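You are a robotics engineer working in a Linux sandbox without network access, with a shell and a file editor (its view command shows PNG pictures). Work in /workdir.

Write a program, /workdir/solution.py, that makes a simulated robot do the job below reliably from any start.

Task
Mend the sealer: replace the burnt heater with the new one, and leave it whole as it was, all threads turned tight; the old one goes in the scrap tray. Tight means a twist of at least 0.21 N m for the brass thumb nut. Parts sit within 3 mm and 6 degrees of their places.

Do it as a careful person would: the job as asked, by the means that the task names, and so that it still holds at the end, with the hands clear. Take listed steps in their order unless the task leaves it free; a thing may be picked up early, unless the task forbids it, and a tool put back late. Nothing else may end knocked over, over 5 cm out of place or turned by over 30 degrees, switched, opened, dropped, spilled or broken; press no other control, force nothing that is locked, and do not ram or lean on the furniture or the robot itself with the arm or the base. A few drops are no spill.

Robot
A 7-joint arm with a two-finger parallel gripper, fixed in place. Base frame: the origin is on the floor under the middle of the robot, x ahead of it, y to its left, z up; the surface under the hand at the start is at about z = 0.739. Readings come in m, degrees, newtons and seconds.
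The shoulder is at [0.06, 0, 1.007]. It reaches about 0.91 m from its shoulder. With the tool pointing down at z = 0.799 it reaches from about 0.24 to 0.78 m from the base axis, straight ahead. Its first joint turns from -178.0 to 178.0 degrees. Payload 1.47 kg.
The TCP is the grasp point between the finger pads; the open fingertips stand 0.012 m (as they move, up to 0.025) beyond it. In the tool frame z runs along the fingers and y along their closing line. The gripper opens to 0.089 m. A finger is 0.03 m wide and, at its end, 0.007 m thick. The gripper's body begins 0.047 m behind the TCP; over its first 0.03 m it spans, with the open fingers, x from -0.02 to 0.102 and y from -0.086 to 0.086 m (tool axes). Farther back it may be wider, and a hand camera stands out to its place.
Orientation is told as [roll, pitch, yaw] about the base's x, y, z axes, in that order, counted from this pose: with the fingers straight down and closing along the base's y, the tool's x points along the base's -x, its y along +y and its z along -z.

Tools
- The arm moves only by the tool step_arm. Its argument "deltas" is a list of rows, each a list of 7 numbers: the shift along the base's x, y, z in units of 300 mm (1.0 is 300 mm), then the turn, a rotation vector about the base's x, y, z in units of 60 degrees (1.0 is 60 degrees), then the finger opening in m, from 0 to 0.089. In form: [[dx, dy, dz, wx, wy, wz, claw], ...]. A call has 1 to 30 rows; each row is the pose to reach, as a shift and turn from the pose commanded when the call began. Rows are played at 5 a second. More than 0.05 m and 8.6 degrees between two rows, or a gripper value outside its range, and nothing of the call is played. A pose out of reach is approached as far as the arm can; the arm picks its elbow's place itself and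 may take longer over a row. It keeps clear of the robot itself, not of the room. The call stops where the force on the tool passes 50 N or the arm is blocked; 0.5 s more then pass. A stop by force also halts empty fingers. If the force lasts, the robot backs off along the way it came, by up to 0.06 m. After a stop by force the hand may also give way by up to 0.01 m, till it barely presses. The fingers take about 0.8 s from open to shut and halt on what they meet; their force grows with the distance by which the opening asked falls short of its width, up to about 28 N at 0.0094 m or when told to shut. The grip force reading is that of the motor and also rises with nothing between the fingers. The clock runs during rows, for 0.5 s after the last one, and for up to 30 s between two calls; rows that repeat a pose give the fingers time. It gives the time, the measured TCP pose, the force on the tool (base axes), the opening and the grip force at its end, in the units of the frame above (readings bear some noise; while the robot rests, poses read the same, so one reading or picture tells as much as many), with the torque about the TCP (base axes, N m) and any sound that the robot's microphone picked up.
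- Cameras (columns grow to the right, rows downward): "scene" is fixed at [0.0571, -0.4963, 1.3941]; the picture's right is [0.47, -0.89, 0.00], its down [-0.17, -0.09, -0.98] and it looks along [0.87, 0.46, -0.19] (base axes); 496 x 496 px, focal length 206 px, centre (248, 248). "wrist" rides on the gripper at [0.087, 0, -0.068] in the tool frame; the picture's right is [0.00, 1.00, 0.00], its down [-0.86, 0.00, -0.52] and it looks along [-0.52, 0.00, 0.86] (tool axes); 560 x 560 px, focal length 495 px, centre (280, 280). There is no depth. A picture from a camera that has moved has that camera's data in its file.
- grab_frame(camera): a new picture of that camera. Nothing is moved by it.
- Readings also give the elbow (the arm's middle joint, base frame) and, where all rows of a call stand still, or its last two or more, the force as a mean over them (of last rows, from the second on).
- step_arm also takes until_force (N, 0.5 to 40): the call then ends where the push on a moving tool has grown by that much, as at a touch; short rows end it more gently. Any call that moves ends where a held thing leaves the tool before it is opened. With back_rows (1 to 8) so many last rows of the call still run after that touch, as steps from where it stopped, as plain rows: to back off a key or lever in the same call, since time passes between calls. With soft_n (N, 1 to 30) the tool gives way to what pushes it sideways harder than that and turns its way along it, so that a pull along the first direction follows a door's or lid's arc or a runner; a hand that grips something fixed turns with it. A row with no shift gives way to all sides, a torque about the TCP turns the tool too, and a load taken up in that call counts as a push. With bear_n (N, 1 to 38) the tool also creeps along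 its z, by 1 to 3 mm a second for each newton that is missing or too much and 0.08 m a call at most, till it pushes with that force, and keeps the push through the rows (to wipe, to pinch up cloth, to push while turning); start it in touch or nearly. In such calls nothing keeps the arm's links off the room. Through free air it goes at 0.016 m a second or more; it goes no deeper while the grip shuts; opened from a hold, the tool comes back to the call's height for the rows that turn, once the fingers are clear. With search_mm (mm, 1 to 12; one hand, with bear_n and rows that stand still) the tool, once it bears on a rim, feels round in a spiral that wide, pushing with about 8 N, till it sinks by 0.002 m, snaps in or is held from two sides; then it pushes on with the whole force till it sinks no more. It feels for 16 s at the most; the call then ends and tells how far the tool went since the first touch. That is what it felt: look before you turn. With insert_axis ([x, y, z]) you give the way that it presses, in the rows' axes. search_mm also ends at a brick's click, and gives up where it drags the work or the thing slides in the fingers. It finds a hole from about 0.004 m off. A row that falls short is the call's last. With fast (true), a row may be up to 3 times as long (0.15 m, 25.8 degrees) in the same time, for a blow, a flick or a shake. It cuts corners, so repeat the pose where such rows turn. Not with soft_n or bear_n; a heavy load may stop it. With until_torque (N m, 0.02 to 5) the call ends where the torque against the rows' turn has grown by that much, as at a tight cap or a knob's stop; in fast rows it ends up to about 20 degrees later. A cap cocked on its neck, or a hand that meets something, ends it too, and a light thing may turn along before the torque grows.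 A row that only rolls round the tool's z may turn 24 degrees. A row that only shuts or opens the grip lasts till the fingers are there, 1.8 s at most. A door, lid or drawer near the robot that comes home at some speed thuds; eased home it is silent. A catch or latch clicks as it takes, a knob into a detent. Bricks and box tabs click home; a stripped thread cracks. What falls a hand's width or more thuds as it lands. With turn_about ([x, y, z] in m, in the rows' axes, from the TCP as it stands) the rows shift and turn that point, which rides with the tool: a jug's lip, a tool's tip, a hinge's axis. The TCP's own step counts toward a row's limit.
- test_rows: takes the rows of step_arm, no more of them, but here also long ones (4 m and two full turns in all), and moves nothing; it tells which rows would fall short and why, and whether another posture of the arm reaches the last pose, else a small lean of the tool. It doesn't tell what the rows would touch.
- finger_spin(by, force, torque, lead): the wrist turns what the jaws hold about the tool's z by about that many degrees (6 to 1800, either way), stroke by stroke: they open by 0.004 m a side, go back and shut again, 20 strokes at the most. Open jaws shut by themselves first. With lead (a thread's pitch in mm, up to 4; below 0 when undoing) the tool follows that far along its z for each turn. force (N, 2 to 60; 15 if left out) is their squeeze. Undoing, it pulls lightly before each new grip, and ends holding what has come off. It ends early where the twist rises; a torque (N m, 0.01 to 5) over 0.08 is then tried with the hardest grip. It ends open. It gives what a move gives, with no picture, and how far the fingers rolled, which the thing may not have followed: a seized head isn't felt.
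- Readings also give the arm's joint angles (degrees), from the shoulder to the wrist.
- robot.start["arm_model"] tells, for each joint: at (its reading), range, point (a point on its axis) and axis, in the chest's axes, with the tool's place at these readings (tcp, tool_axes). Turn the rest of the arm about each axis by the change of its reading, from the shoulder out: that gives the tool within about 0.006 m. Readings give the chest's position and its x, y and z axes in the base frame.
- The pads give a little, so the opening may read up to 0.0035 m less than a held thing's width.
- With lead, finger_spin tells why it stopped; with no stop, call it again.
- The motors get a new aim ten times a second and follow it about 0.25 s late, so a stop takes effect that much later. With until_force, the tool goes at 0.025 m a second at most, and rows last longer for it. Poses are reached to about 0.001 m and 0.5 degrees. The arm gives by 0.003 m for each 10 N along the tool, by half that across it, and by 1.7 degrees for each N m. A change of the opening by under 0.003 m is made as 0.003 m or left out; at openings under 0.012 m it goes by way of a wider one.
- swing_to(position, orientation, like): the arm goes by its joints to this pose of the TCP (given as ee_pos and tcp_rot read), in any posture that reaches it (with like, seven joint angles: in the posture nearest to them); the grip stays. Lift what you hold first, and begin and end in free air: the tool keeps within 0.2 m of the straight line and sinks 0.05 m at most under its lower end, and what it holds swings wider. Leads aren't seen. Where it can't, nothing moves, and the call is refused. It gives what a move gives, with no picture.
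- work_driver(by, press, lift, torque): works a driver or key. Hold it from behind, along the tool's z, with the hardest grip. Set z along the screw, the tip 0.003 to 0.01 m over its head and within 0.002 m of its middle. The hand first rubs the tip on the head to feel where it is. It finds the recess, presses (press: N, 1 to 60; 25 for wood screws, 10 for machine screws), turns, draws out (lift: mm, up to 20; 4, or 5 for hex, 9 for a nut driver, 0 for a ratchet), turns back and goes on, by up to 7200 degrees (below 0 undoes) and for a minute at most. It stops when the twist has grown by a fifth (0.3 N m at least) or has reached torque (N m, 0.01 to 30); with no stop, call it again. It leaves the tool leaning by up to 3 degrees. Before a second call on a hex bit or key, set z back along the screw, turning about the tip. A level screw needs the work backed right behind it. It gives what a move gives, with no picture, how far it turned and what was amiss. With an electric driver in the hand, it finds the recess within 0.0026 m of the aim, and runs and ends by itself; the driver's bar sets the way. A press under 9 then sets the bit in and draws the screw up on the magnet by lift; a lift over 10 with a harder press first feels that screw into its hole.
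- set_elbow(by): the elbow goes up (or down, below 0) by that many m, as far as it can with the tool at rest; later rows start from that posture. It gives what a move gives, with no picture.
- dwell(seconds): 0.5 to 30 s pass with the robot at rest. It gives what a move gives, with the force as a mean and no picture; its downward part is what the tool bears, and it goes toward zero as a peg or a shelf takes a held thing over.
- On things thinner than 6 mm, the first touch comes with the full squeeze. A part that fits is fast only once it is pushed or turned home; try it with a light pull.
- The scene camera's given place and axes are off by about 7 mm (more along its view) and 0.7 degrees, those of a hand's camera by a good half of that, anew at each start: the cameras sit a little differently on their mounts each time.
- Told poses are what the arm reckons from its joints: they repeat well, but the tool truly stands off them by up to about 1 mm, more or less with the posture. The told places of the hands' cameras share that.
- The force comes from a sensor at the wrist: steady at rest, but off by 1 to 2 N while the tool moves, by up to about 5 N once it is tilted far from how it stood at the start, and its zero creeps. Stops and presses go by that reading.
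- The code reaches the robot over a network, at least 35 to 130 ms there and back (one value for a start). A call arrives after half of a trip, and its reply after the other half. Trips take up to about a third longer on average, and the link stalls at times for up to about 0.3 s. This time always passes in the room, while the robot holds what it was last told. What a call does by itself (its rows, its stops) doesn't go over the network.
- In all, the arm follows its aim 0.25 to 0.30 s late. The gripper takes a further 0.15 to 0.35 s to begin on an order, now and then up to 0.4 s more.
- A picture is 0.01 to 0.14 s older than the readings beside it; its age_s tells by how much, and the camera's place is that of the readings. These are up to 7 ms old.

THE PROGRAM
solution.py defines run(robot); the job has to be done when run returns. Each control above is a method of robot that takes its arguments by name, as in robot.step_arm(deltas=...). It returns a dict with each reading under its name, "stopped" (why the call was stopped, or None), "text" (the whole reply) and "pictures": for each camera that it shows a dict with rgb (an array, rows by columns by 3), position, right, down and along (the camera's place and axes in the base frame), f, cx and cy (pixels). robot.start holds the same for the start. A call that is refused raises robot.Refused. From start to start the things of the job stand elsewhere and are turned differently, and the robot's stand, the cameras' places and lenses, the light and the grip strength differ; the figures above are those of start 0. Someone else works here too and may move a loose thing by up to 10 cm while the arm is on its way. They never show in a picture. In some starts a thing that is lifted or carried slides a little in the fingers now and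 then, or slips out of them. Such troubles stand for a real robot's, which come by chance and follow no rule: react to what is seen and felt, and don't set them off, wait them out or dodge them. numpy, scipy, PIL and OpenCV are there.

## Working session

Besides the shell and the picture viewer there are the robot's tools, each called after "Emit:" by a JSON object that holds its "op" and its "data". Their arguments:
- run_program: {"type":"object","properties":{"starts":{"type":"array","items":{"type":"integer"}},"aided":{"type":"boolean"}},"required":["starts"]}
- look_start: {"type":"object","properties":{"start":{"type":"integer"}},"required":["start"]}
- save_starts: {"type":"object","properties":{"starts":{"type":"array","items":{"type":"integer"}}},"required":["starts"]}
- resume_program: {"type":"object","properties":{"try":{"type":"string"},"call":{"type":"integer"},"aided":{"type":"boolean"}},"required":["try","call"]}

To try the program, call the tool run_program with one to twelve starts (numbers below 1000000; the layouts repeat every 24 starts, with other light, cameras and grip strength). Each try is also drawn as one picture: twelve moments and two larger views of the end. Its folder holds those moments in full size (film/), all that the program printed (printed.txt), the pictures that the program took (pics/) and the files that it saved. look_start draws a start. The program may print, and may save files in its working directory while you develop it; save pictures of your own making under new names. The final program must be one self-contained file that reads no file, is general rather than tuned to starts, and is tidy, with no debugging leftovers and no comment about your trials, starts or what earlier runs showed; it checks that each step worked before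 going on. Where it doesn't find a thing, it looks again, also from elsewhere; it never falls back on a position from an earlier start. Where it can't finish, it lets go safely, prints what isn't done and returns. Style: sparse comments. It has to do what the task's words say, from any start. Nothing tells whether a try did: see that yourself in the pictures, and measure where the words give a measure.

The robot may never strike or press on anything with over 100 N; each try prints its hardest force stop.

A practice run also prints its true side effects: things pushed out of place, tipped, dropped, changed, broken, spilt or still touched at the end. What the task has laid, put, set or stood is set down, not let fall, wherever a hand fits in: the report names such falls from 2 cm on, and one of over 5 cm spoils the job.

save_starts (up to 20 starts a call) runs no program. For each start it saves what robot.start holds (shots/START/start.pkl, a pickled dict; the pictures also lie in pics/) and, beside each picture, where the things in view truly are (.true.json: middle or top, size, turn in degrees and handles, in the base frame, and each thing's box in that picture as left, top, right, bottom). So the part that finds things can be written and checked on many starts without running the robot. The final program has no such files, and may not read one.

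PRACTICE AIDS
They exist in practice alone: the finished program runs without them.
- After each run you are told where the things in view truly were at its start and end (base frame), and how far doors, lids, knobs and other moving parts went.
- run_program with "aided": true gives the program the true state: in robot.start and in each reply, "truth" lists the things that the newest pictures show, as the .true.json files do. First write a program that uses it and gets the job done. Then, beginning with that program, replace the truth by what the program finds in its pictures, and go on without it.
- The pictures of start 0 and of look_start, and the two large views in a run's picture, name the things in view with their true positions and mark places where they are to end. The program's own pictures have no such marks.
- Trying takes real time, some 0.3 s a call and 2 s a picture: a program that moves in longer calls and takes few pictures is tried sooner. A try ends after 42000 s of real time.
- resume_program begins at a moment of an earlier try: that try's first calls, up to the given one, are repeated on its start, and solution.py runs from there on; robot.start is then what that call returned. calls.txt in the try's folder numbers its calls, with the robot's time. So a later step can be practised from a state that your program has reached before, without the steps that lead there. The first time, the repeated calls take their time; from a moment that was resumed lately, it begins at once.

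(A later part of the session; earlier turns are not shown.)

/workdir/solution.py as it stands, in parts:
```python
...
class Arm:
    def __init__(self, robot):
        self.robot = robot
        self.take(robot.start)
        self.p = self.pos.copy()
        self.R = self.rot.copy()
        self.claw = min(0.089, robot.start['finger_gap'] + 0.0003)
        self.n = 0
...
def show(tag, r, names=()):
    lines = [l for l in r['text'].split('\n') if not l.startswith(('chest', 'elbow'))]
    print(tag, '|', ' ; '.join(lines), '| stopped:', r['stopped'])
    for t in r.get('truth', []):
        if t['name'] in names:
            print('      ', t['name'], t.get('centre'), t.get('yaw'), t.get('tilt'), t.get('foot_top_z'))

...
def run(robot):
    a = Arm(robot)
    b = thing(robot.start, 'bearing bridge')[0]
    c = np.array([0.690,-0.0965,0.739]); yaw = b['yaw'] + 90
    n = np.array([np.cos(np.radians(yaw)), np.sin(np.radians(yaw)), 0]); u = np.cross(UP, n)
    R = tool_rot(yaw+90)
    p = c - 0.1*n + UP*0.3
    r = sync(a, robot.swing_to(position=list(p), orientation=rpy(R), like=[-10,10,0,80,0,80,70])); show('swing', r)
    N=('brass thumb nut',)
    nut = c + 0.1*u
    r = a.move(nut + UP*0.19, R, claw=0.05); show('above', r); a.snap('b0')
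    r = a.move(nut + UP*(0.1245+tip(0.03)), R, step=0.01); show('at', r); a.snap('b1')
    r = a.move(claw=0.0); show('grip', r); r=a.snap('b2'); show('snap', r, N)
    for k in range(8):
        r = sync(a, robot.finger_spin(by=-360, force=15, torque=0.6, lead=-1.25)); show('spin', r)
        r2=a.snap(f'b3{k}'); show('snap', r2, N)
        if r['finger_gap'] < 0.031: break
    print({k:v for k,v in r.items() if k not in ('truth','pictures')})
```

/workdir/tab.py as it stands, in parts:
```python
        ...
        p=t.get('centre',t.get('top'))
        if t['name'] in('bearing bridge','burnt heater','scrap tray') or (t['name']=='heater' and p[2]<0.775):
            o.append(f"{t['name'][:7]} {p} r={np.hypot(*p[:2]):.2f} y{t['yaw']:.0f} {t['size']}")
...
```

View /workdir/pics/m1.png

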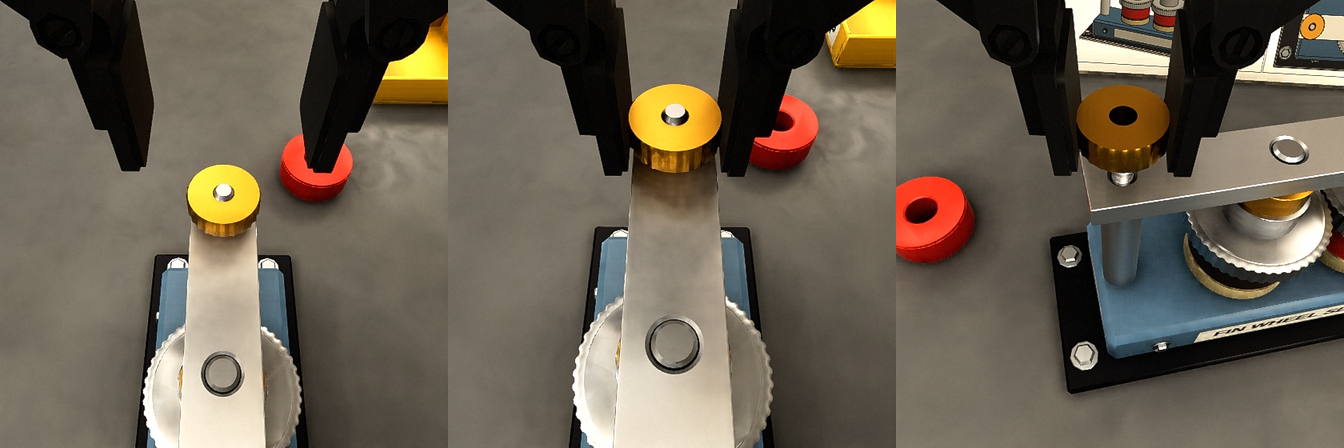

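```bash
cd /workdir; grep dict_keys runs/004_start0/printed.txt | cut -c1-500; cat > base.py <<'E'
import numpy as np
from scipy.spatial.transform import Rotation as Rot
import pickle, time

DOWN = np.diag([-1.0, 1.0, -1.0])
UP = np.array([0.0, 0.0, 1.0])

def tool_rot(yaw, lean=0.0):
    return Rot.from_euler('yz', [-lean, yaw], degrees=True).as_matrix() @ DOWN

def tip(gap):
    return 0.012 + np.sqrt(0.055**2 - (0.0355 - (0.089 - gap) / 2)**2) - 0.042

def rpy(R):
    return [float(v) for v in Rot.from_matrix(R @ DOWN).as_euler('xyz', degrees=True)]

KNOWN=('time_s','ee_pos','tcp_rot','wrist_force','torque','finger_gap','grip_force','joint','elbow','chest','mean force')
def show(tag, r):
    extra=[l for l in r['text'].split('\n') if not l.startswith(KNOWN)]
    print(f"{tag:9s} t{r['time_s']} p{r['ee_pos']} r{r['tcp_rot']} F{r['wrist_force']} T{r['torque']} g{r['finger_gap']} {r['grip_force']} q7 {r['joint angles'][6]}".replace(', ',','), *extra)

class Arm:
    def __init__(self, robot):
        self.robot = robot
        self.take(robot.start)
        self.claw = 0.089 if robot.start['grip_force']<5 else 0.0
    def take(self, r):
        self.r = r
        self.pos = np.array(r['ee_pos'], float)
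        self.rot = Rot.from_euler('xyz', r['tcp_rot'], degrees=True).as_matrix() @ DOWN
        return r
    def play(self, rows, tag='', **kw):
        r = self.take(self.robot.step_arm(deltas=[list(map(float, r)) for r in rows], **kw))
        self.claw = rows[-1][6]
        if tag: show(tag, r)
        return r
    def shift(self, d, w=np.zeros(3), claw=None, step=0.04, turn=8.0, hold=1, tag='', **kw):
        claw = self.claw if claw is None else claw
        n = int(max(1, np.ceil(np.linalg.norm(d) / step), np.ceil(np.linalg.norm(w) / turn)))
        rows = [[*(d * k / n / 0.3), *(w * k / n / 60), claw] for k in range(1, n + 1)]
        return self.play(rows + rows[-1:] * hold, tag, **kw)
    def move(self, p=None, R=None, **kw):
        d = np.zeros(3) if p is None else p - self.pos
        w = np.zeros(3) if R is None else Rot.from_matrix(R @ self.rot.T).as_rotvec(degrees=True)
        return self.shift(d, w, **kw)
    def grip(self, claw, tag=''):
        return self.play([[0]*6+[claw]]*2, tag)
    def snap(self, name, names=()):
        r = self.robot.grab_frame(camera='wrist')
        pickle.dump(dict(pic=dict(r['pictures']['wrist']), pos=self.pos, rot=self.rot, gap=self.r['finger_gap'], truth=r.get('truth')), open(name + '.pkl', 'wb'))
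        for t in r.get('truth', []):
            if t['name'] in names:
                print('      ', t['name'], t.get('centre'), t.get('yaw'), t.get('tilt'), t.get('foot_top_z'))
        return r

def thing(r, name):
    return [t for t in r['truth'] if t['name'] == name]
E
cat base.py > solution.py; cat >> solution.py <<'E'
def run(robot):
    a = Arm(robot)
    c = np.array([0.690,-0.0965,0.739]); yaw = 13.2
    n = np.array([np.cos(np.radians(yaw)), np.sin(np.radians(yaw)), 0]); u = np.cross(UP, n)
    R = tool_rot(yaw+90)
    a.take(robot.swing_to(position=list(c - 0.1*n + UP*0.3), orientation=rpy(R), like=[-10,10,0,80,0,80,70]))
    N=('brass thumb nut',)
    spots={'nutL':c-0.11*n+0.09*u,'nutR':c-0.11*n-0.11*u,'bridge':c-0.2*n,'collar':c-0.11*n+0.03*u,'wheel':c-0.11*n-0.04*u,'old':c-0.11*n+0.17*u}
    def put(name, h, dia, safe=0.185):
        a.move(spots[name]+UP*safe, R, tag='carry'); a.snap(name+'_held')
        a.move(spots[name]+UP*(h+0.006), R, step=0.03)
        a.shift(-UP*0.012, step=0.002, hold=0, until_force=3, tag='touch')
        a.grip(min(0.089,dia+0.02), 'open')
        a.shift(UP*0.05); a.grip(0.089); a.snap(name+'_table')
        a.move(spots[name]+UP*0.19, R)
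    for name,s in (('nutL',1),('nutR',-1)):
        nut = c + 0.1*u*s
        a.move(nut + UP*0.19, R, claw=0.05); a.snap(name+'_above')
        z=0.1245+tip(0.03)
        a.move(nut + UP*z, R, step=0.015, claw=0.04); a.move(nut + UP*z, R, tag='at')
        for k in range(12):
            a.shift(np.zeros(3), -UP*240, turn=24, hold=0, claw=0.04)
            a.grip(0.0, 'grip')
            if k==0:
                for j in range(6): a.shift(np.zeros(3), UP*2, tag='break')
                a.shift(np.zeros(3), UP*228, turn=24, tag='turned')
            else:
                a.shift(np.zeros(3), UP*240, turn=24, tag='turned')
            z+=0.00125*240/360
            if k>=7:
                a.snap(f'{name}_k{k}',N)
                r=a.shift(UP*0.005, step=0.001, until_force=5, hold=0, tag='pull')
                if not r['stopped']: break
                a.move(nut + UP*z, R)
            a.grip(0.04)
            a.move(nut + UP*z, R)
        a.move(nut + UP*0.185, R, step=0.01, tag='lift'); a.snap(name+'_lift',N)
        put(name, 0.0025+tip(0.03), 0.03)
    sh=c+0.0345*u
    for name,p,zt,zb,dia,nm in (('bridge',c,0.1135,0.112,0.028,'bearing bridge'),('collar',sh,0.101,0.099,0.032,'bronze wheel collar'),('wheel',sh,0.087,0.072,0.036,'knurled fin wheel'),('old',sh,0.058,0.05,0.055,'burnt heater')):
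        a.move(p+UP*0.19,R,claw=0.089); a.snap(name+'_above',(nm,))
        a.grip(dia+0.02)
        z=zt+tip(dia)
        a.move(p+UP*z,R,step=0.01,until_force=6,tag='down'); a.move(p+UP*z,R)
        a.grip(0.0,'grip'); a.snap(name+'_grip',(nm,))
        safe=0.152+z-zb
        a.shift(UP*(safe-z),step=0.005,until_force=15,hold=0,tag='lift'); a.snap(name+'_lift',(nm,))
        put(name, z-zb, dia, safe)
    a.move(sh+UP*0.19,R); a.snap('bare0')
    a.move(c-0.16*n+UP*0.19,R)
    R2=Rot.from_rotvec(-u*60,degrees=True).as_matrix()@R
    a.move(c-0.08*n+UP*0.15+0.03*u,R2,tag='side'); a.snap('bare1')
    a.move(c-0.16*n+UP*0.19,R)
E
```

```text
dict_keys(['stopped', 'text', 'time_s', 'ee_pos', 'tcp_rot', 'wrist_force', 'torque', 'finger_gap', 'grip_force', 'joint angles', 'elbow', "joints allow a turn about the tool's z of", 'chest position', 'chest axes', 'truth', 'pictures']) dict_keys([])
```

Emit:
{"op": "run_program", "data": {"starts": [0], "aided": true}}

```text
start 0: the program ran to its end; ended at 458 s after 271 calls; force stops 7, the hardest at 74 N; side effects: fin nut1 on the floor; picture: runs/006_start0/film.png
truly, at the start (base frame, m): insulating washer middle [0.682, -0.063, 0.784], turned -77.0 degrees; insulating washer middle [0.698, -0.13, 0.784], turned -77.0 degrees; heater middle [0.714, 0.131, 0.75], turned -47.0 degrees; heater middle [0.698, -0.13, 0.8], turned -77.0 degrees; knurled fin wheel middle [0.682, -0.063, 0.824], turned -77.0 degrees; knurled fin wheel middle [0.698, -0.13, 0.824], turned -77.0 degrees; bronze wheel collar middle [0.682, -0.063, 0.844], turned -77.0 degrees; bearing bridge middle [0.69, -0.096, 0.856], turned -77.0 degrees; brass thumb nut middle [0.667, 0.001, 0.868], turned -77.0 degrees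; brass thumb nut middle [0.713, -0.194, 0.868], turned -77.0 degrees; burnt heater middle [0.682, -0.063, 0.8], turned -77.0 degrees; scrap tray top [0.793, 0.298, 0.743], turned -77.0 degrees
truly, at the end (base frame, m): insulating washer middle [0.682, -0.063, 0.784], turned -77.0 degrees; insulating washer middle [0.698, -0.13, 0.784], turned -77.0 degrees; heater middle [0.714, 0.131, 0.75], turned -47.0 degrees; heater middle [0.698, -0.13, 0.8], turned -77.0 degrees; knurled fin wheel middle [0.612, -0.164, 0.752], turned -75.0 degrees; knurled fin wheel middle [0.698, -0.13, 0.824], turned -77.0 degrees; bronze wheel collar middle [0.586, -0.099, 0.745], turned -29.0 degrees; bronze wheel collar middle [0.699, -0.13, 0.844], turned -78.0 degrees; bearing bridge middle [0.638, -0.136, 0.755], turned -72.0 degrees; burnt heater middle [0.682, -0.063, 0.8], turned -77.0 degrees; scrap tray top [0.793, 0.298, 0.743], turned -77.0 degrees; leaflet middle [0.972, -0.121, 0.871], turned -92.0 degrees
arry     t419.4 p[0.5914,-0.1608,0.93] r[-0.1,-0.1,103.2] F[-0.3,0.3,-4.3] T[-0.03,-0.03,0.0] g0.036 27.4 q7 20.6 stops so far: 3, the hardest at 64 N
touch     t422.3 p[0.5928,-0.1603,0.8106] r[-0.7,-0.1,103.4] F[-2.6,0.3,-2.4] T[0.02,-0.23,0.06] g0.036 27.1 q7 17.9 stops so far: 4, the hardest at 64 N stopped in row 3: the force on the tool changed by as much as was asked; the commanded pose now lies on the row's line, as far along as the tool got
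open      t423.9 p[0.5928,-0.1605,0.8112] r[-0.5,0.1,103.4] F[-1.3,0.1,1.4] T[0.01,-0.21,0.03] g0.0564 0.4 q7 18.0 stops so far: 4, the hardest at 64 N
       burnt heater [0.682, -0.063, 0.8] -77.0 0 [0.789, 0.811]
down      t434.7 p[0.6822,-0.0626,0.869] r[0.1,0.1,103.0] F[-1.0,0.0,1.0] T[-0.04,0.02,-0.01] g0.0751 1.1 q7 37.9 stops so far: 4, the hardest at 64 N stopped in row 8: the force on the tool changed by as much as was asked; the commanded pose now lies on the row's line, as far along as the tool got
grip      t438.4 p[0.6827,-0.0651,0.8606] r[0.7,1.5,102.7] F[9.8,0.4,12.6] T[0.03,-0.08,0.15] g0.0172 27.9 q7 38.6 heard: thud stops so far: 5, the hardest at 64 N
       burnt heater [0.682, -0.063, 0.8] -77.0 0 [0.789, 0.811]
lift      t439.8 p[0.6827,-0.0651,0.8605] r[0.6,1.5,102.8] F[-0.7,-0.1,-0.3] T[-0.14,-0.64,-0.01] g0.0172 28.3 q7 38.6 stops so far: 5, the hardest at 64 N stopped in row 4: the force on the tool changed by as much as was asked; the commanded pose now lies on the row's line, as far along as the tool got
       burnt heater [0.682, -0.063, 0.8] -77.0 0 [0.789, 0.811]
carry     t440.8 p[0.6823,-0.0645,0.8606] r[-0.4,2.5,102.7] F[5.1,-1.5,-1.6] T[-0.11,-0.16,-0.05] g0.0172 28.3 q7 38.2 heard: thud, thud stops so far: 6, the hardest at 64 N stopped in row 2: the force on the tool passed its limit at 58 N (the readings are from after the stop); the commanded pose is now the measured one
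touch     t443.1 p[0.6816,-0.0645,0.8602] r[-2.4,3.9,102.1] F[0.2,0.2,0.7] T[-0.01,0.03,-0.05] g0.0177 27.2 q7 37.9 stops so far: 7, the hardest at 74 N stopped in row 3: the force on the tool changed by as much as was asked; the commanded pose now lies on the row's line, as far along as the tool got
open      t445.0 p[0.6798,-0.0632,0.8599] r[-2.6,3.7,102.1] F[-0.4,0.3,-0.2] T[-0.03,-0.06,0.0] g0.0745 0.2 q7 37.6 stops so far: 7, the hardest at 74 N
side      t455.6 p[0.6048,-0.0868,0.8892] r[-60.0,0.0,103.3] F[-0.4,0.1,-0.1] T[0.02,-0.06,-0.04] g0.0884 0.1 q7 -18.8 stops so far: 7, the hardest at 74 N
```

```bash
cd /workdir; cat $(ls -d runs/* | tail -1)/printed.txt | cut -c1-220
```

```text
at        t9.3 p[0.6672,0.0012,0.8881] r[-0.1,-0.1,103.2] F[0.1,0.1,0.1] T[-0.01,0.02,0.0] g0.0399 0.2 q7 77.2
grip      t13.9 p[0.6672,0.0008,0.8884] r[0.0,0.2,-31.5] F[1.7,1.6,0.1] T[0.01,0.11,0.09] g0.0287 27.6 q7 175.4
break     t14.9 p[0.6672,0.0008,0.8884] r[0.0,0.1,-29.6] F[0.4,1.4,2.3] T[-0.11,-0.09,-0.17] g0.0287 27.2 q7 173.5
break     t15.9 p[0.6672,0.0008,0.8884] r[0.1,0.1,-27.7] F[-0.3,1.0,2.6] T[0.01,0.05,-0.12] g0.0287 28.0 q7 171.6
break     t16.9 p[0.6672,0.0008,0.8884] r[0.0,0.1,-25.5] F[-0.1,0.5,2.7] T[0.19,0.06,-0.08] g0.0287 28.2 q7 169.4
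break     t17.9 p[0.6672,0.0008,0.8884] r[0.0,0.1,-23.6] F[-0.8,0.9,2.9] T[-0.16,-0.05,-0.07] g0.0287 27.6 q7 167.6
break     t18.9 p[0.6674,0.0008,0.8884] r[0.0,0.0,-21.5] F[-0.7,0.2,3.1] T[0.2,0.05,-0.03] g0.0287 27.3 q7 165.4
break     t19.9 p[0.6674,0.0008,0.8884] r[0.0,0.0,-19.6] F[-0.6,1.1,2.9] T[-0.14,0.09,0.04] g0.0287 27.8 q7 163.5
turned    t22.6 p[0.6672,0.0009,0.8891] r[0.0,0.0,-151.2] F[0.0,0.4,3.1] T[0.02,0.06,0.0] g0.0287 28.0 q7 -63.6
grip      t31.8 p[0.6674,0.001,0.8895] r[-0.1,0.1,-31.2] F[1.2,1.2,0.4] T[0.01,-0.01,0.01] g0.0287 28.2 q7 175.2
turned    t34.5 p[0.6672,0.0009,0.8901] r[-0.1,0.2,-151.2] F[-0.2,0.0,3.0] T[0.04,0.07,-0.01] g0.0287 28.1 q7 -64.0
grip      t43.2 p[0.667,0.0011,0.8897] r[0.2,-0.3,-32.1] F[2.0,1.5,0.0] T[0.05,-0.06,0.01] g0.0287 28.2 q7 175.5
turned    t46.0 p[0.6676,0.0011,0.8906] r[0.2,0.1,-151.7] F[5.3,1.7,1.3] T[-0.01,0.0,-0.02] g0.0287 27.9 q7 -64.6
grip      t54.8 p[0.6663,0.0015,0.8896] r[0.2,-0.2,-32.0] F[2.9,1.8,0.1] T[0.02,-0.01,0.01] g0.0287 27.6 q7 175.3
turned    t57.5 p[0.6682,0.0016,0.8903] r[0.3,0.2,-151.8] F[8.2,2.1,0.1] T[0.14,-0.13,-0.01] g0.0287 28.1 q7 -64.6
grip      t66.6 p[0.6658,0.0021,0.8905] r[-0.2,-0.7,-32.2] F[4.9,2.8,0.0] T[0.04,-0.05,0.01] g0.0292 27.8 q7 175.5
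turned    t69.4 p[0.6685,0.0016,0.8912] r[0.2,0.1,-152.0] F[12.6,2.5,-0.2] T[0.12,-0.23,-0.02] g0.0287 28.3 q7 -64.3
grip      t78.1 p[0.6653,0.0023,0.8919] r[0.0,-0.9,-32.4] F[7.9,4.5,-0.1] T[0.02,-0.08,0.03] g0.0292 28.2 q7 175.6
turned    t80.9 p[0.6687,0.0017,0.8921] r[0.0,0.4,-152.3] F[17.9,3.3,-0.3] T[0.06,-0.36,0.0] g0.0287 27.9 q7 -64.1
grip      t89.5 p[0.6639,0.0026,0.8928] r[0.1,-1.3,-32.5] F[8.5,6.1,-0.2] T[0.09,-0.15,0.01] g0.0287 28.5 q7 175.5
turned    t92.3 p[0.6678,0.0012,0.8932] r[0.0,0.1,-152.5] F[21.4,3.5,-0.3] T[0.07,-0.4,-0.02] g0.0287 27.9 q7 -63.9
grip      t101.0 p[0.6645,0.0027,0.8937] r[0.0,-1.2,-32.4] F[6.9,5.7,0.1] T[0.09,-0.08,0.03] g0.0296 27.9 q7 175.5
turned    t103.8 p[0.6681,0.0015,0.8937] r[0.2,0.1,-152.3] F[21.1,4.5,0.0] T[0.13,-0.33,0.01] g0.0287 28.4 q7 -64.0
       brass thumb nut [0.667, 0.001, 0.875] -18.0 0 [0.867, 0.882]
       brass thumb nut [0.713, -0.194, 0.868] -77.0 0 [0.861, 0.876]
pull      t105.4 p[0.6681,0.0014,0.8936] r[0.2,0.2,-152.2] F[3.8,1.1,-0.2] T[-0.01,0.0,0.0] g0.0287 27.8 q7 -64.1 stopped in row 5: the force on the tool changed by as much as was asked; the commanded pose now lies on th
grip      t115.3 p[0.6661,0.0017,0.8969] r[-0.1,-0.1,-31.6] F[-1.1,-1.4,0.3] T[-0.05,0.03,-0.01] g0.0299 28.1 q7 175.2
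turned    t118.1 p[0.6686,0.0015,0.8975] r[0.2,0.1,-151.5] F[7.4,-2.1,0.5] T[-0.08,-0.22,-0.02] g0.0299 27.4 q7 -64.6
       brass thumb nut [0.667, 0.001, 0.875] 117.0 0 [0.867, 0.882]
       brass thumb nut [0.713, -0.194, 0.868] -77.0 0 [0.861, 0.876]
pull      t119.8 p[0.6685,0.0015,0.8976] r[0.2,0.1,-151.4] F[5.7,-2.2,-0.2] T[0.0,-0.03,-0.02] g0.0299 27.9 q7 -64.7 stopped in row 5: the force on the tool changed by as much as was asked; the commanded pose now lies on
grip      t129.4 p[0.6649,0.0023,0.8947] r[0.2,-0.6,-32.0] F[0.4,0.6,0.1] T[0.0,-0.01,0.0] g0.0292 27.6 q7 175.3
turned    t132.2 p[0.6691,0.0022,0.8952] r[0.5,0.0,-151.4] F[15.9,-2.4,-0.2] T[0.13,-0.26,0.0] g0.0292 28.1 q7 -64.6
       brass thumb nut [0.667, 0.001, 0.875] -108.0 0 [0.868, 0.883]
       brass thumb nut [0.713, -0.194, 0.868] -77.0 0 [0.861, 0.876]
pull      t133.9 p[0.6691,0.0022,0.8952] r[0.5,0.0,-151.2] F[0.5,-0.3,-0.2] T[-0.06,-0.01,0.03] g0.0292 28.0 q7 -64.7 stopped in row 5: the force on the tool changed by as much as was asked; the commanded pose now lies o
grip      t143.4 p[0.6644,0.0026,0.898] r[0.2,-0.6,-32.1] F[1.9,1.9,0.2] T[0.0,-0.01,0.01] g0.0299 28.4 q7 175.4
turned    t146.2 p[0.669,0.0022,0.8991] r[0.9,0.3,-151.3] F[17.3,-0.3,-0.1] T[-0.03,-0.33,0.03] g0.0299 28.4 q7 -64.7
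       brass thumb nut [0.667, 0.001, 0.876] 28.0 2 [0.868, 0.884]
       brass thumb nut [0.713, -0.194, 0.868] -77.0 0 [0.861, 0.876]
pull      t147.9 p[0.6684,0.0022,0.9006] r[0.7,0.1,-151.3] F[1.8,-0.1,-0.8] T[-0.06,0.0,0.01] g0.0299 28.3 q7 -64.6 stopped in row 5: the force on the tool changed by as much as was asked; the commanded pose now lies on 
grip      t157.4 p[0.6656,0.002,0.8962] r[0.0,-0.1,-32.1] F[-1.9,-1.8,0.2] T[-0.06,0.06,-0.02] g0.0292 28.2 q7 175.6
turned    t160.2 p[0.6685,0.0021,0.8967] r[0.5,0.2,-151.6] F[6.2,-2.1,0.1] T[-0.08,-0.11,0.01] g0.0292 28.3 q7 -64.6
       brass thumb nut [0.667, 0.001, 0.876] 162.0 1 [0.868, 0.883]
       brass thumb nut [0.713, -0.194, 0.868] -77.0 0 [0.861, 0.876]
pull      t161.9 p[0.6679,0.0021,0.8986] r[0.7,0.2,-151.4] F[4.4,-1.4,-1.3] T[-0.06,-0.11,0.0] g0.0292 28.0 q7 -64.8 stopped in row 5: the force on the tool changed by as much as was asked; the commanded pose now lies on
lift      t169.7 p[0.6676,0.0016,0.9237] r[0.2,0.1,103.0] F[0.2,0.0,-0.4] T[-0.01,0.03,0.01] g0.0405 0.1 q7 41.4
       brass thumb nut [0.667, 0.001, 0.876] 60.0 0 [0.868, 0.883]
       brass thumb nut [0.713, -0.194, 0.868] -77.0 0 [0.861, 0.876]
carry     t171.2 p[0.5616,-0.0354,0.9241] r[-0.3,-0.1,103.6] F[0.2,0.2,-0.2] T[-0.04,0.03,0.0] g0.0405 0.0 q7 25.0
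touch     t175.1 p[0.5632,-0.0334,0.763] r[0.2,0.0,103.1] F[0.0,0.0,0.3] T[-0.02,0.03,0.0] g0.0405 0.1 q7 26.9 stopped in row 6: the force on the tool changed by as much as was asked; the commanded pose now lies on the r
open      t176.5 p[0.5632,-0.0334,0.763] r[0.2,0.1,103.1] F[0.3,0.0,0.0] T[0.0,0.05,0.0] g0.0503 0.1 q7 26.9
at        t185.3 p[0.7124,-0.1941,0.8881] r[-0.2,0.3,103.6] F[0.1,-0.2,-0.4] T[0.03,0.02,0.0] g0.0399 0.0 q7 35.0
grip      t188.8 p[0.712,-0.193,0.8884] r[-0.1,0.1,-36.4] F[-1.0,-1.7,0.2] T[0.01,0.01,-0.05] g0.0292 27.8 q7 175.4
break     t189.8 p[0.7124,-0.1935,0.8884] r[-0.2,0.2,-34.6] F[-1.7,-1.8,0.0] T[-0.04,0.02,-0.16] g0.0292 27.7 q7 173.7
break     t190.8 p[0.7121,-0.1934,0.8883] r[-0.3,-0.1,-32.9] F[0.6,-2.5,0.0] T[-0.09,-0.04,-0.2] g0.0292 27.7 q7 171.7
break     t191.7 p[0.7121,-0.1934,0.8882] r[-0.1,0.0,-30.9] F[2.0,-2.2,-0.2] T[-0.12,-0.03,-0.35] g0.0287 28.0 q7 169.7
break     t192.7 p[0.712,-0.1934,0.8882] r[-0.1,0.0,-29.2] F[-2.5,-0.8,0.3] T[0.05,0.04,-0.35] g0.0287 28.2 q7 168.1
break     t193.7 p[0.712,-0.1935,0.8882] r[-0.2,0.1,-26.9] F[-2.7,-0.3,0.0] T[-0.23,0.04,-0.26] g0.0287 28.0 q7 165.8
break     t194.7 p[0.712,-0.1935,0.8882] r[-0.2,0.1,-24.8] F[-2.7,-0.7,0.2] T[0.0,0.07,-0.16] g0.0287 27.6 q7 163.8
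turned    t197.5 p[0.7138,-0.1935,0.8888] r[0.1,0.3,-156.2] F[4.3,-3.0,-0.2] T[0.09,-0.11,-0.03] g0.0287 28.3 q7 -64.8
grip      t206.2 p[0.7114,-0.1928,0.8885] r[-0.2,-0.3,-37.1] F[1.9,1.1,0.3] T[0.03,0.01,0.02] g0.0287 28.3 q7 175.6
turned    t209.0 p[0.714,-0.1931,0.8893] r[0.1,0.3,-156.4] F[10.9,-2.0,-0.1] T[0.01,-0.25,0.01] g0.0287 28.1 q7 -64.7
grip      t217.6 p[0.711,-0.1923,0.8897] r[-0.1,-0.6,-37.3] F[2.6,1.4,0.1] T[-0.01,-0.02,0.01] g0.0287 28.0 q7 175.5
turned    t220.4 p[0.7147,-0.1931,0.8902] r[0.1,0.3,-157.3] F[15.9,-1.7,0.0] T[0.0,-0.37,0.01] g0.0287 28.2 q7 -63.6
grip      t229.0 p[0.7099,-0.1916,0.8899] r[-0.1,-1.0,-37.9] F[4.6,2.3,0.5] T[0.04,-0.05,0.03] g0.0287 27.4 q7 175.6
turned    t231.8 p[0.7145,-0.1931,0.8904] r[0.2,0.4,-158.0] F[21.1,-3.0,0.0] T[0.04,-0.41,0.0] g0.0287 28.2 q7 -63.0
grip      t240.7 p[0.7081,-0.1903,0.8913] r[0.0,-1.4,-38.1] F[5.4,5.8,1.1] T[0.08,-0.08,0.03] g0.0292 27.9 q7 175.1
turned    t243.4 p[0.7126,-0.1937,0.8917] r[0.2,-0.4,-158.3] F[22.1,-2.1,-0.2] T[0.02,-0.44,-0.02] g0.0287 27.6 q7 -62.4
grip      t252.0 p[0.7086,-0.1906,0.8917] r[-0.1,-1.0,-37.9] F[5.2,5.9,0.4] T[0.09,-0.08,0.01] g0.0299 27.7 q7 175.3
turned    t254.7 p[0.7131,-0.1937,0.8922] r[0.1,0.3,-158.0] F[24.1,-1.7,-0.2] T[-0.01,-0.36,-0.03] g0.0292 27.9 q7 -63.3
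grip      t263.3 p[0.7086,-0.1906,0.8928] r[0.0,-1.3,-38.2] F[6.1,6.0,1.2] T[0.12,-0.1,0.05] g0.0299 27.9 q7 175.3
turned    t266.1 p[0.7128,-0.1939,0.8931] r[0.2,0.1,-158.4] F[23.8,-1.5,-0.1] T[0.0,-0.42,-0.01] g0.0287 27.8 q7 -62.7
grip      t274.9 p[0.7093,-0.191,0.8929] r[-0.3,-1.4,-37.9] F[5.4,5.1,1.2] T[0.11,-0.11,0.03] g0.0296 27.6 q7 175.4
turned    t277.6 p[0.7137,-0.1935,0.8937] r[-0.1,-0.4,-158.1] F[24.2,-1.5,0.0] T[0.01,-0.43,-0.02] g0.0287 27.4 q7 -62.2
       brass thumb nut [0.667, 0.001, 0.876] 60.0 0 [0.868, 0.883]
       brass thumb nut [0.713, -0.194, 0.874] -114.0 0 [0.867, 0.882]
pull      t279.4 p[0.7136,-0.1936,0.8937] r[-0.2,-0.3,-158.1] F[3.9,0.9,-1.1] T[-0.01,0.02,-0.01] g0.0287 27.8 q7 -62.1 stopped in row 5: the force on the tool changed by as much as was asked; the commanded pose now lies
grip      t289.1 p[0.711,-0.1928,0.8965] r[0.2,-0.1,-36.6] F[-0.6,-0.2,0.2] T[0.0,0.01,-0.02] g0.0299 28.1 q7 175.4
turned    t291.9 p[0.7142,-0.1931,0.8973] r[0.4,0.5,-156.0] F[9.5,-3.4,0.4] T[0.1,-0.07,-0.02] g0.0299 28.3 q7 -64.9
       brass thumb nut [0.667, 0.001, 0.876] 60.0 0 [0.868, 0.883]
       brass thumb nut [0.713, -0.194, 0.875] 28.0 0 [0.867, 0.882]
pull      t293.6 p[0.7142,-0.1931,0.8973] r[0.5,0.5,-155.7] F[5.4,-2.6,0.1] T[0.06,-0.05,-0.02] g0.0299 28.1 q7 -65.3 stopped in row 5: the force on the tool changed by as much as was asked; the commanded pose now lies o
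grip      t303.0 p[0.7107,-0.1924,0.8951] r[0.2,-0.4,-37.0] F[0.6,2.6,0.0] T[0.04,-0.05,0.01] g0.0299 27.6 q7 175.4
turned    t305.8 p[0.7146,-0.1932,0.896] r[0.3,0.2,-156.6] F[11.6,0.1,0.1] T[-0.08,-0.26,-0.01] g0.0299 27.5 q7 -63.9
       brass thumb nut [0.667, 0.001, 0.876] 60.0 0 [0.868, 0.883]
       brass thumb nut [0.713, -0.194, 0.875] 178.0 0 [0.868, 0.883]
pull      t307.5 p[0.7146,-0.1932,0.896] r[0.3,0.1,-156.5] F[0.6,0.7,-0.3] T[-0.03,0.0,0.04] g0.0299 27.9 q7 -64.0 stopped in row 5: the force on the tool changed by as much as was asked; the commanded pose now lies on t
grip      t317.1 p[0.7117,-0.1928,0.8975] r[-0.3,-0.5,-36.5] F[-1.4,-1.3,0.1] T[-0.03,0.01,0.01] g0.0296 27.8 q7 175.5
turned    t319.9 p[0.7132,-0.1929,0.8983] r[0.3,-0.1,-156.5] F[5.7,-4.4,0.3] T[-0.11,-0.12,0.02] g0.0296 28.1 q7 -63.9
       brass thumb nut [0.667, 0.001, 0.876] 60.0 0 [0.868, 0.883]
       brass thumb nut [0.713, -0.193, 0.876] -44.0 0 [0.868, 0.883]
pull      t321.9 p[0.7132,-0.1929,0.9007] r[0.1,-0.3,-156.5] F[2.1,-3.4,-0.6] T[-0.08,-0.06,0.0] g0.0296 27.7 q7 -63.5 stopped in row 5: the force on the tool changed by as much as was asked; the commanded pose now lies 
grip      t331.5 p[0.7105,-0.1921,0.8956] r[0.0,-0.3,-36.8] F[-2.0,-1.7,-0.1] T[-0.04,0.03,-0.03] g0.0296 28.1 q7 175.3
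turned    t334.3 p[0.7136,-0.1925,0.8962] r[0.6,0.1,-156.6] F[8.8,-4.2,-0.2] T[-0.07,-0.18,0.02] g0.0292 28.0 q7 -64.0
       brass thumb nut [0.667, 0.001, 0.876] 60.0 0 [0.868, 0.883]
       brass thumb nut [0.712, -0.193, 0.876] 97.0 1 [0.868, 0.884]
pull      t336.1 p[0.714,-0.1928,0.8974] r[0.8,0.1,-156.5] F[4.6,-3.3,-0.7] T[-0.09,-0.12,0.01] g0.0292 28.0 q7 -64.2 stopped in row 5: the force on the tool changed by as much as was asked; the commanded pose now lies o
lift      t343.7 p[0.7125,-0.1936,0.9241] r[0.1,-0.3,103.1] F[0.0,0.3,-0.4] T[-0.05,-0.01,0.01] g0.0405 0.1 q7 38.2
       brass thumb nut [0.667, 0.001, 0.876] 60.0 0 [0.868, 0.883]
       brass thumb nut [0.713, -0.194, 0.876] -4.0 0 [0.868, 0.883]
carry     t345.1 p[0.6078,-0.229,0.924] r[0.0,0.2,103.3] F[0.0,0.2,0.1] T[-0.04,0.0,0.0] g0.0405 0.2 q7 17.5
touch     t349.2 p[0.6093,-0.2288,0.7628] r[0.1,0.1,103.3] F[-0.3,0.2,0.1] T[-0.04,-0.02,0.0] g0.0405 0.0 q7 15.5 stopped in row 6: the force on the tool changed by as much as was asked; the commanded pose now lies on th
open      t350.6 p[0.6093,-0.2288,0.7628] r[0.1,0.1,103.3] F[0.0,0.3,-0.3] T[-0.05,0.01,0.0] g0.0503 0.1 q7 15.5
       bearing bridge [0.69, -0.096, 0.856] -77.0 0 [0.851, 0.861]
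down      t361.0 p[0.6895,-0.0967,0.8774] r[-0.1,0.2,103.2] F[-0.1,0.1,-0.1] T[-0.02,-0.03,0.0] g0.0485 0.0 q7 35.7
grip      t363.9 p[0.6902,-0.0967,0.8775] r[0.0,0.0,103.1] F[-0.3,0.7,-0.1] T[-0.15,0.0,-0.01] g0.0281 28.1 q7 35.9
       bearing bridge [0.69, -0.096, 0.856] -77.0 0 [0.851, 0.861]
lift      t365.7 p[0.6901,-0.0966,0.8851] r[0.0,0.0,103.1] F[0.3,-0.1,-3.9] T[-0.1,-0.02,-0.06] g0.0281 27.5 q7 36.2 stopped in row 5: the force on the tool changed by as much as was asked; the commanded pose now lies on
       bearing bridge [0.69, -0.096, 0.863] -77.0 0 [0.858, 0.868]
carry     t366.9 p[0.6882,-0.096,0.886] r[-2.3,0.8,103.1] F[3.5,-0.3,-4.7] T[-0.26,-0.11,-0.07] g0.0281 28.3 q7 34.6 stops so far: 1, the hardest at 64 N stopped in row 2: the force on the tool passed its limit at 64 N (
touch     t369.3 p[0.6871,-0.0961,0.8833] r[-5.5,1.3,103.1] F[3.3,0.4,-2.3] T[-0.06,-0.07,-0.08] g0.0281 28.6 q7 32.5 stops so far: 2, the hardest at 64 N stopped in row 4: the force on the tool changed by as much as was
open      t370.7 p[0.6859,-0.096,0.8833] r[-5.5,1.2,103.1] F[0.1,0.2,-0.3] T[-0.03,0.01,0.0] g0.0476 0.1 q7 32.4 stops so far: 2, the hardest at 64 N
       bronze wheel collar [0.682, -0.063, 0.844] -77.0 0 [0.838, 0.85]
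       bronze wheel collar [0.698, -0.13, 0.844] -77.0 0 [0.838, 0.85]
down      t382.4 p[0.6826,-0.0632,0.8644] r[0.1,-0.1,103.3] F[-0.1,0.2,-0.3] T[-0.03,-0.02,-0.01] g0.052 0.0 q7 37.1 stops so far: 2, the hardest at 64 N
grip      t384.9 p[0.682,-0.0626,0.8644] r[0.0,0.3,103.3] F[0.0,0.3,-0.3] T[-0.05,0.03,0.0] g0.032 28.2 q7 37.0 stops so far: 2, the hardest at 64 N
       bronze wheel collar [0.698, -0.13, 0.844] -77.0 0 [0.838, 0.85]
lift      t387.7 p[0.6822,-0.0619,0.9005] r[0.0,0.3,103.3] F[-1.1,1.0,-6.7] T[-0.05,0.03,-0.01] g0.032 28.2 q7 38.2 heard: thud, thud stops so far: 2, the hardest at 64 N stopped in row 11: the force on the tool changed 
       bronze wheel collar [0.682, -0.062, 0.879] -78.0 13 [0.869, 0.888]
       bronze wheel collar [0.698, -0.13, 0.844] -77.0 0 [0.838, 0.85]
carry     t389.2 p[0.5761,-0.0938,0.9184] r[-0.1,0.0,103.2] F[0.0,0.1,-0.3] T[-0.02,0.02,0.0] g0.0 23.1 q7 23.8 heard: thud stops so far: 2, the hardest at 64 N stopped in row 4: the held thing left the tool; the command
touch     t392.5 p[0.5797,-0.0934,0.8004] r[-2.2,0.4,103.3] F[-0.5,0.3,-0.1] T[-0.06,-0.02,0.0] g0.0 22.8 q7 21.2 stops so far: 3, the hardest at 64 N stopped in row 4: the force on the tool changed by as much as was ask
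open      t398.2 p[0.5668,-0.0999,0.8004] r[-3.1,0.4,103.3] F[-32.2,-3.3,4.2] T[0.06,-0.97,0.48] g0.0464 0.1 q7 19.0 stops so far: 3, the hardest at 64 N
       knurled fin wheel [0.682, -0.063, 0.824] -77.0 0 [0.811, 0.838]
       knurled fin wheel [0.698, -0.13, 0.824] -77.0 0 [0.811, 0.838]
down      t410.8 p[0.6825,-0.0636,0.8647] r[0.1,0.1,103.2] F[-0.2,0.1,0.3] T[-0.04,0.01,0.0] g0.0556 0.6 q7 37.5 stops so far: 3, the hardest at 64 N stopped in row 8: the force on the tool changed by as much as was aske
grip      t413.9 p[0.682,-0.0624,0.8504] r[0.0,0.1,103.2] F[-0.2,0.4,-0.4] T[-0.07,-0.04,0.01] g0.036 28.1 q7 37.2 stops so far: 3, the hardest at 64 N
       knurled fin wheel [0.682, -0.063, 0.824] -77.0 0 [0.811, 0.838]
       knurled fin wheel [0.698, -0.13, 0.824] -77.0 0 [0.811, 0.838]
lift      t417.7 p[0.6822,-0.0627,0.9304] r[0.0,0.1,103.2] F[-0.5,0.1,-4.1] T[-0.02,-0.06,0.0] g0.036 27.7 q7 39.4 stops so far: 3, the hardest at 64 N
       knurled fin wheel [0.682, -0.063, 0.904] -77.0 0 [0.891, 0.918]
       knurled fin wheel [0.698, -0.13, 0.824] -77.0 0 [0.811, 0.838]
carry     t419.4 p[0.5914,-0.1608,0.93] r[-0.1,-0.1,103.2] F[-0.3,0.3,-4.3] T[-0.03,-0.03,0.0] g0.036 27.4 q7 20.6 stops so far: 3, the hardest at 64 N
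touch     t422.3 p[0.5928,-0.1603,0.8106] r[-0.7,-0.1,103.4] F[-2.6,0.3,-2.4] T[0.02,-0.23,0.06] g0.036 27.1 q7 17.9 stops so far: 4, the hardest at 64 N stopped in row 3: the force on the tool changed by as much as was 
open      t423.9 p[0.5928,-0.1605,0.8112] r[-0.5,0.1,103.4] F[-1.3,0.1,1.4] T[0.01,-0.21,0.03] g0.0564 0.4 q7 18.0 stops so far: 4, the hardest at 64 N
       burnt heater [0.682, -0.063, 0.8] -77.0 0 [0.789, 0.811]
down      t434.7 p[0.6822,-0.0626,0.869] r[0.1,0.1,103.0] F[-1.0,0.0,1.0] T[-0.04,0.02,-0.01] g0.0751 1.1 q7 37.9 stops so far: 4, the hardest at 64 N stopped in row 8: the force on the tool changed by as much as was ask
grip      t438.4 p[0.6827,-0.0651,0.8606] r[0.7,1.5,102.7] F[9.8,0.4,12.6] T[0.03,-0.08,0.15] g0.0172 27.9 q7 38.6 heard: thud stops so far: 5, the hardest at 64 N
       burnt heater [0.682, -0.063, 0.8] -77.0 0 [0.789, 0.811]
lift      t439.8 p[0.6827,-0.0651,0.8605] r[0.6,1.5,102.8] F[-0.7,-0.1,-0.3] T[-0.14,-0.64,-0.01] g0.0172 28.3 q7 38.6 stops so far: 5, the hardest at 64 N stopped in row 4: the force on the tool changed by as much as wa
       burnt heater [0.682, -0.063, 0.8] -77.0 0 [0.789, 0.811]
carry     t440.8 p[0.6823,-0.0645,0.8606] r[-0.4,2.5,102.7] F[5.1,-1.5,-1.6] T[-0.11,-0.16,-0.05] g0.0172 28.3 q7 38.2 heard: thud, thud stops so far: 6, the hardest at 64 N stopped in row 2: the force on the tool passed
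touch     t443.1 p[0.6816,-0.0645,0.8602] r[-2.4,3.9,102.1] F[0.2,0.2,0.7] T[-0.01,0.03,-0.05] g0.0177 27.2 q7 37.9 stops so far: 7, the hardest at 74 N stopped in row 3: the force on the tool changed by as much as was a
open      t445.0 p[0.6798,-0.0632,0.8599] r[-2.6,3.7,102.1] F[-0.4,0.3,-0.2] T[-0.03,-0.06,0.0] g0.0745 0.2 q7 37.6 stops so far: 7, the hardest at 74 N
side      t455.6 p[0.6048,-0.0868,0.8892] r[-60.0,0.0,103.3] F[-0.4,0.1,-0.1] T[0.02,-0.06,-0.04] g0.0884 0.1 q7 -18.8 stops so far: 7, the hardest at 74 N
```

```bash
cd /workdir; cat > pm.py <<'E'
import sys,pickle,numpy as np
from PIL import Image,ImageDraw
run,cols,scale=sys.argv[1],int(sys.argv[2]),float(sys.argv[3])
names=sys.argv[4:]
w=int(560*scale)
W=Image.new('RGB',(w*cols,w*((len(names)+cols-1)//cols)))
for i,n in enumerate(names):
    d=pickle.load(open(f'{run}/{n}.pkl','rb'))
    m=Image.fromarray(np.asarray(d['pic']['rgb'])).rotate(180).resize((w,w),Image.LANCZOS)
    ImageDraw.Draw(m).text((4,w-14),n,fill=(0,255,0))
    W.paste(m,((i%cols)*w,(i//cols)*w))
W.save('pics/m1.png')
E
python3 pm.py runs/006_start0 3 0.9 wheel_above wheel_grip wheel_lift old_above bare0 bare1
```

```text
(no output)
```

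View /workdir/pics/m1.png

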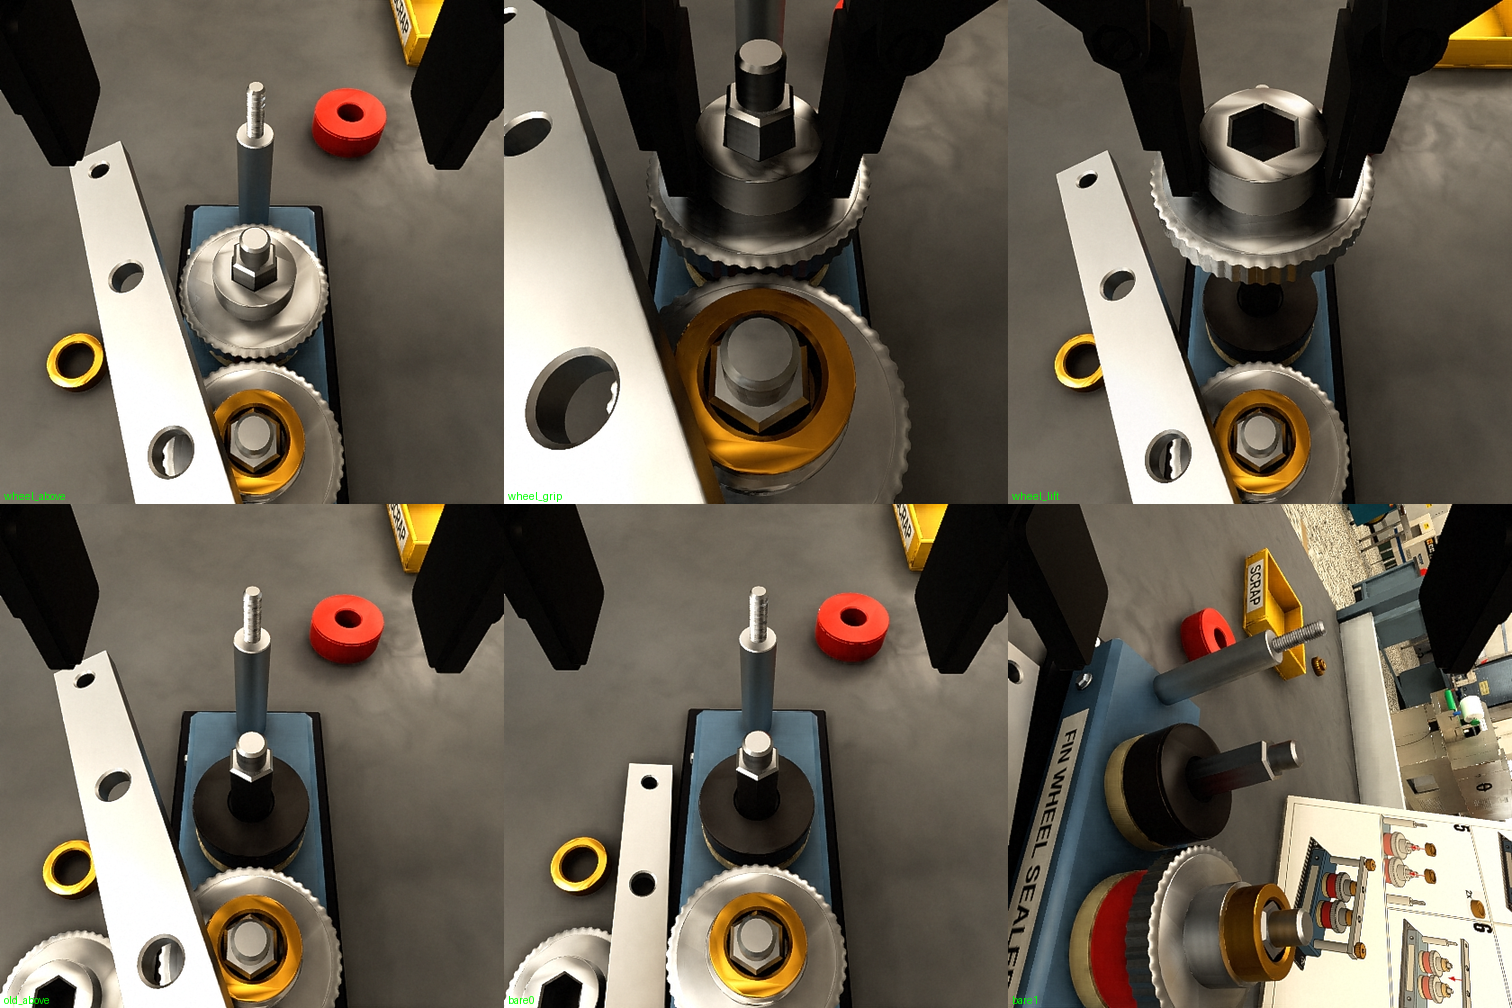

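```bash
cd /workdir; python3 -c "
import pickle,numpy as np
print([list(np.round(pickle.load(open(f'shots/{s}/start.pkl','rb'))['pictures']['scene']['position'],2).tolist()) for s in range(24)])"
cat base.py > solution.py; cat >> solution.py <<'E'
def pose(az, lean, yaw):
    return Rot.from_euler('zyz',[yaw,-lean,az],degrees=True).as_matrix()@DOWN
def run(robot):
    a = Arm(robot)
    az0=np.degrees(np.arctan2(a.pos[1],a.pos[0]-0.06))
    azs=[-80,-52,-24,4,32,60]
    if az0>-10: azs=azs[::-1]
    def P(az,r,z): return np.array([0.06+r*np.cos(np.radians(az)),r*np.sin(np.radians(az)),z])
    a.take(robot.swing_to(position=list(P(az0,0.5,1.25)), orientation=rpy(pose(az0,20,180)), like=[az0,0,0,75,0,85,0]))
    for az in azs:
        r=a.take(robot.swing_to(position=list(P(az,0.61,1.27)), orientation=rpy(pose(az,36,180)), like=[az,15,0,55,0,75,0]))
        a.snap(f'sv{az}')
    print(r['joint angles'])
    T=[t for t in robot.start['truth'] if t['name']=='bearing bridge'][0]
    c=np.array(T['centre'])-UP*0.117; yaw=T['yaw']+90
    n = np.array([np.cos(np.radians(yaw)), np.sin(np.radians(yaw)), 0]); u = np.cross(UP, n)
    az=np.degrees(np.arctan2(c[1],c[0]-0.06))
    a.take(robot.swing_to(position=list(P((az+azs[-1])/2,0.55,1.25)), orientation=rpy(pose((az+azs[-1])/2,30,180)), like=[(az+azs[-1])/2,0,0,75,0,85,0]))
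    r=a.take(robot.swing_to(position=list(c-0.16*n-0.06*u+UP*0.25), orientation=rpy(pose(yaw,40,90)), like=[az,0,0,100,0,50,70]))
    print(r['joint angles'])
    a.snap('front')
    R=tool_rot(yaw+90); R2=tool_rot(yaw-90)
    a.move(c-0.04*u+UP*0.27,R,hold=2); a.snap('cA')
    a.move(c-0.1*u+UP*0.18,R,hold=2); a.snap('cB')
    r=a.move(c+0.1*u+UP*0.18,R,hold=2); a.snap('cC')
    print(r['joint angles'])
    a.shift(UP*0.09); a.shift(np.zeros(3),UP*180,turn=24)
    a.move(c+0.04*u+UP*0.27,R2,hold=2); a.snap('cD')
    a.move(c+0.1*u+UP*0.18,R2,hold=2); a.snap('cE')
    r=a.move(c-0.1*u+UP*0.18,R2,hold=2); a.snap('cF')
    print(r['joint angles'])
    a.move(c+UP*0.18,R2,claw=0.0); a.move(c+UP*0.155,R2,hold=2)
    a.shift(-UP*0.016,step=0.001,until_force=3,hold=0,tag='touch')
    print('touch z - table', a.pos[2]-c[2]); a.snap('touch')
    a.shift(UP*0.03)
E
```

```text
[[0.06, -0.5, 1.39], [0.06, -0.64, 1.4], [0.22, 0.65, 1.55], [0.05, -0.65, 1.4], [0.4, 0.49, 1.38], [0.4, 0.5, 1.39], [0.4, -0.5, 1.54], [0.4, -0.5, 1.38], [0.4, -0.5, 1.55], [0.4, -0.5, 1.4], [0.4, 0.5, 1.56], [0.22, 0.65, 1.39], [0.06, -0.5, 1.4], [0.22, -0.65, 1.56], [0.4, 0.65, 1.55], [0.06, 0.65, 1.39], [0.4, -0.65, 1.55], [0.4, -0.5, 1.56], [0.4, 0.65, 1.54], [0.06, -0.5, 1.4], [0.4, 0.64, 1.39], [0.4, 0.5, 1.54], [0.4, -0.5, 1.38], [0.4, 0.5, 1.38]]
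```

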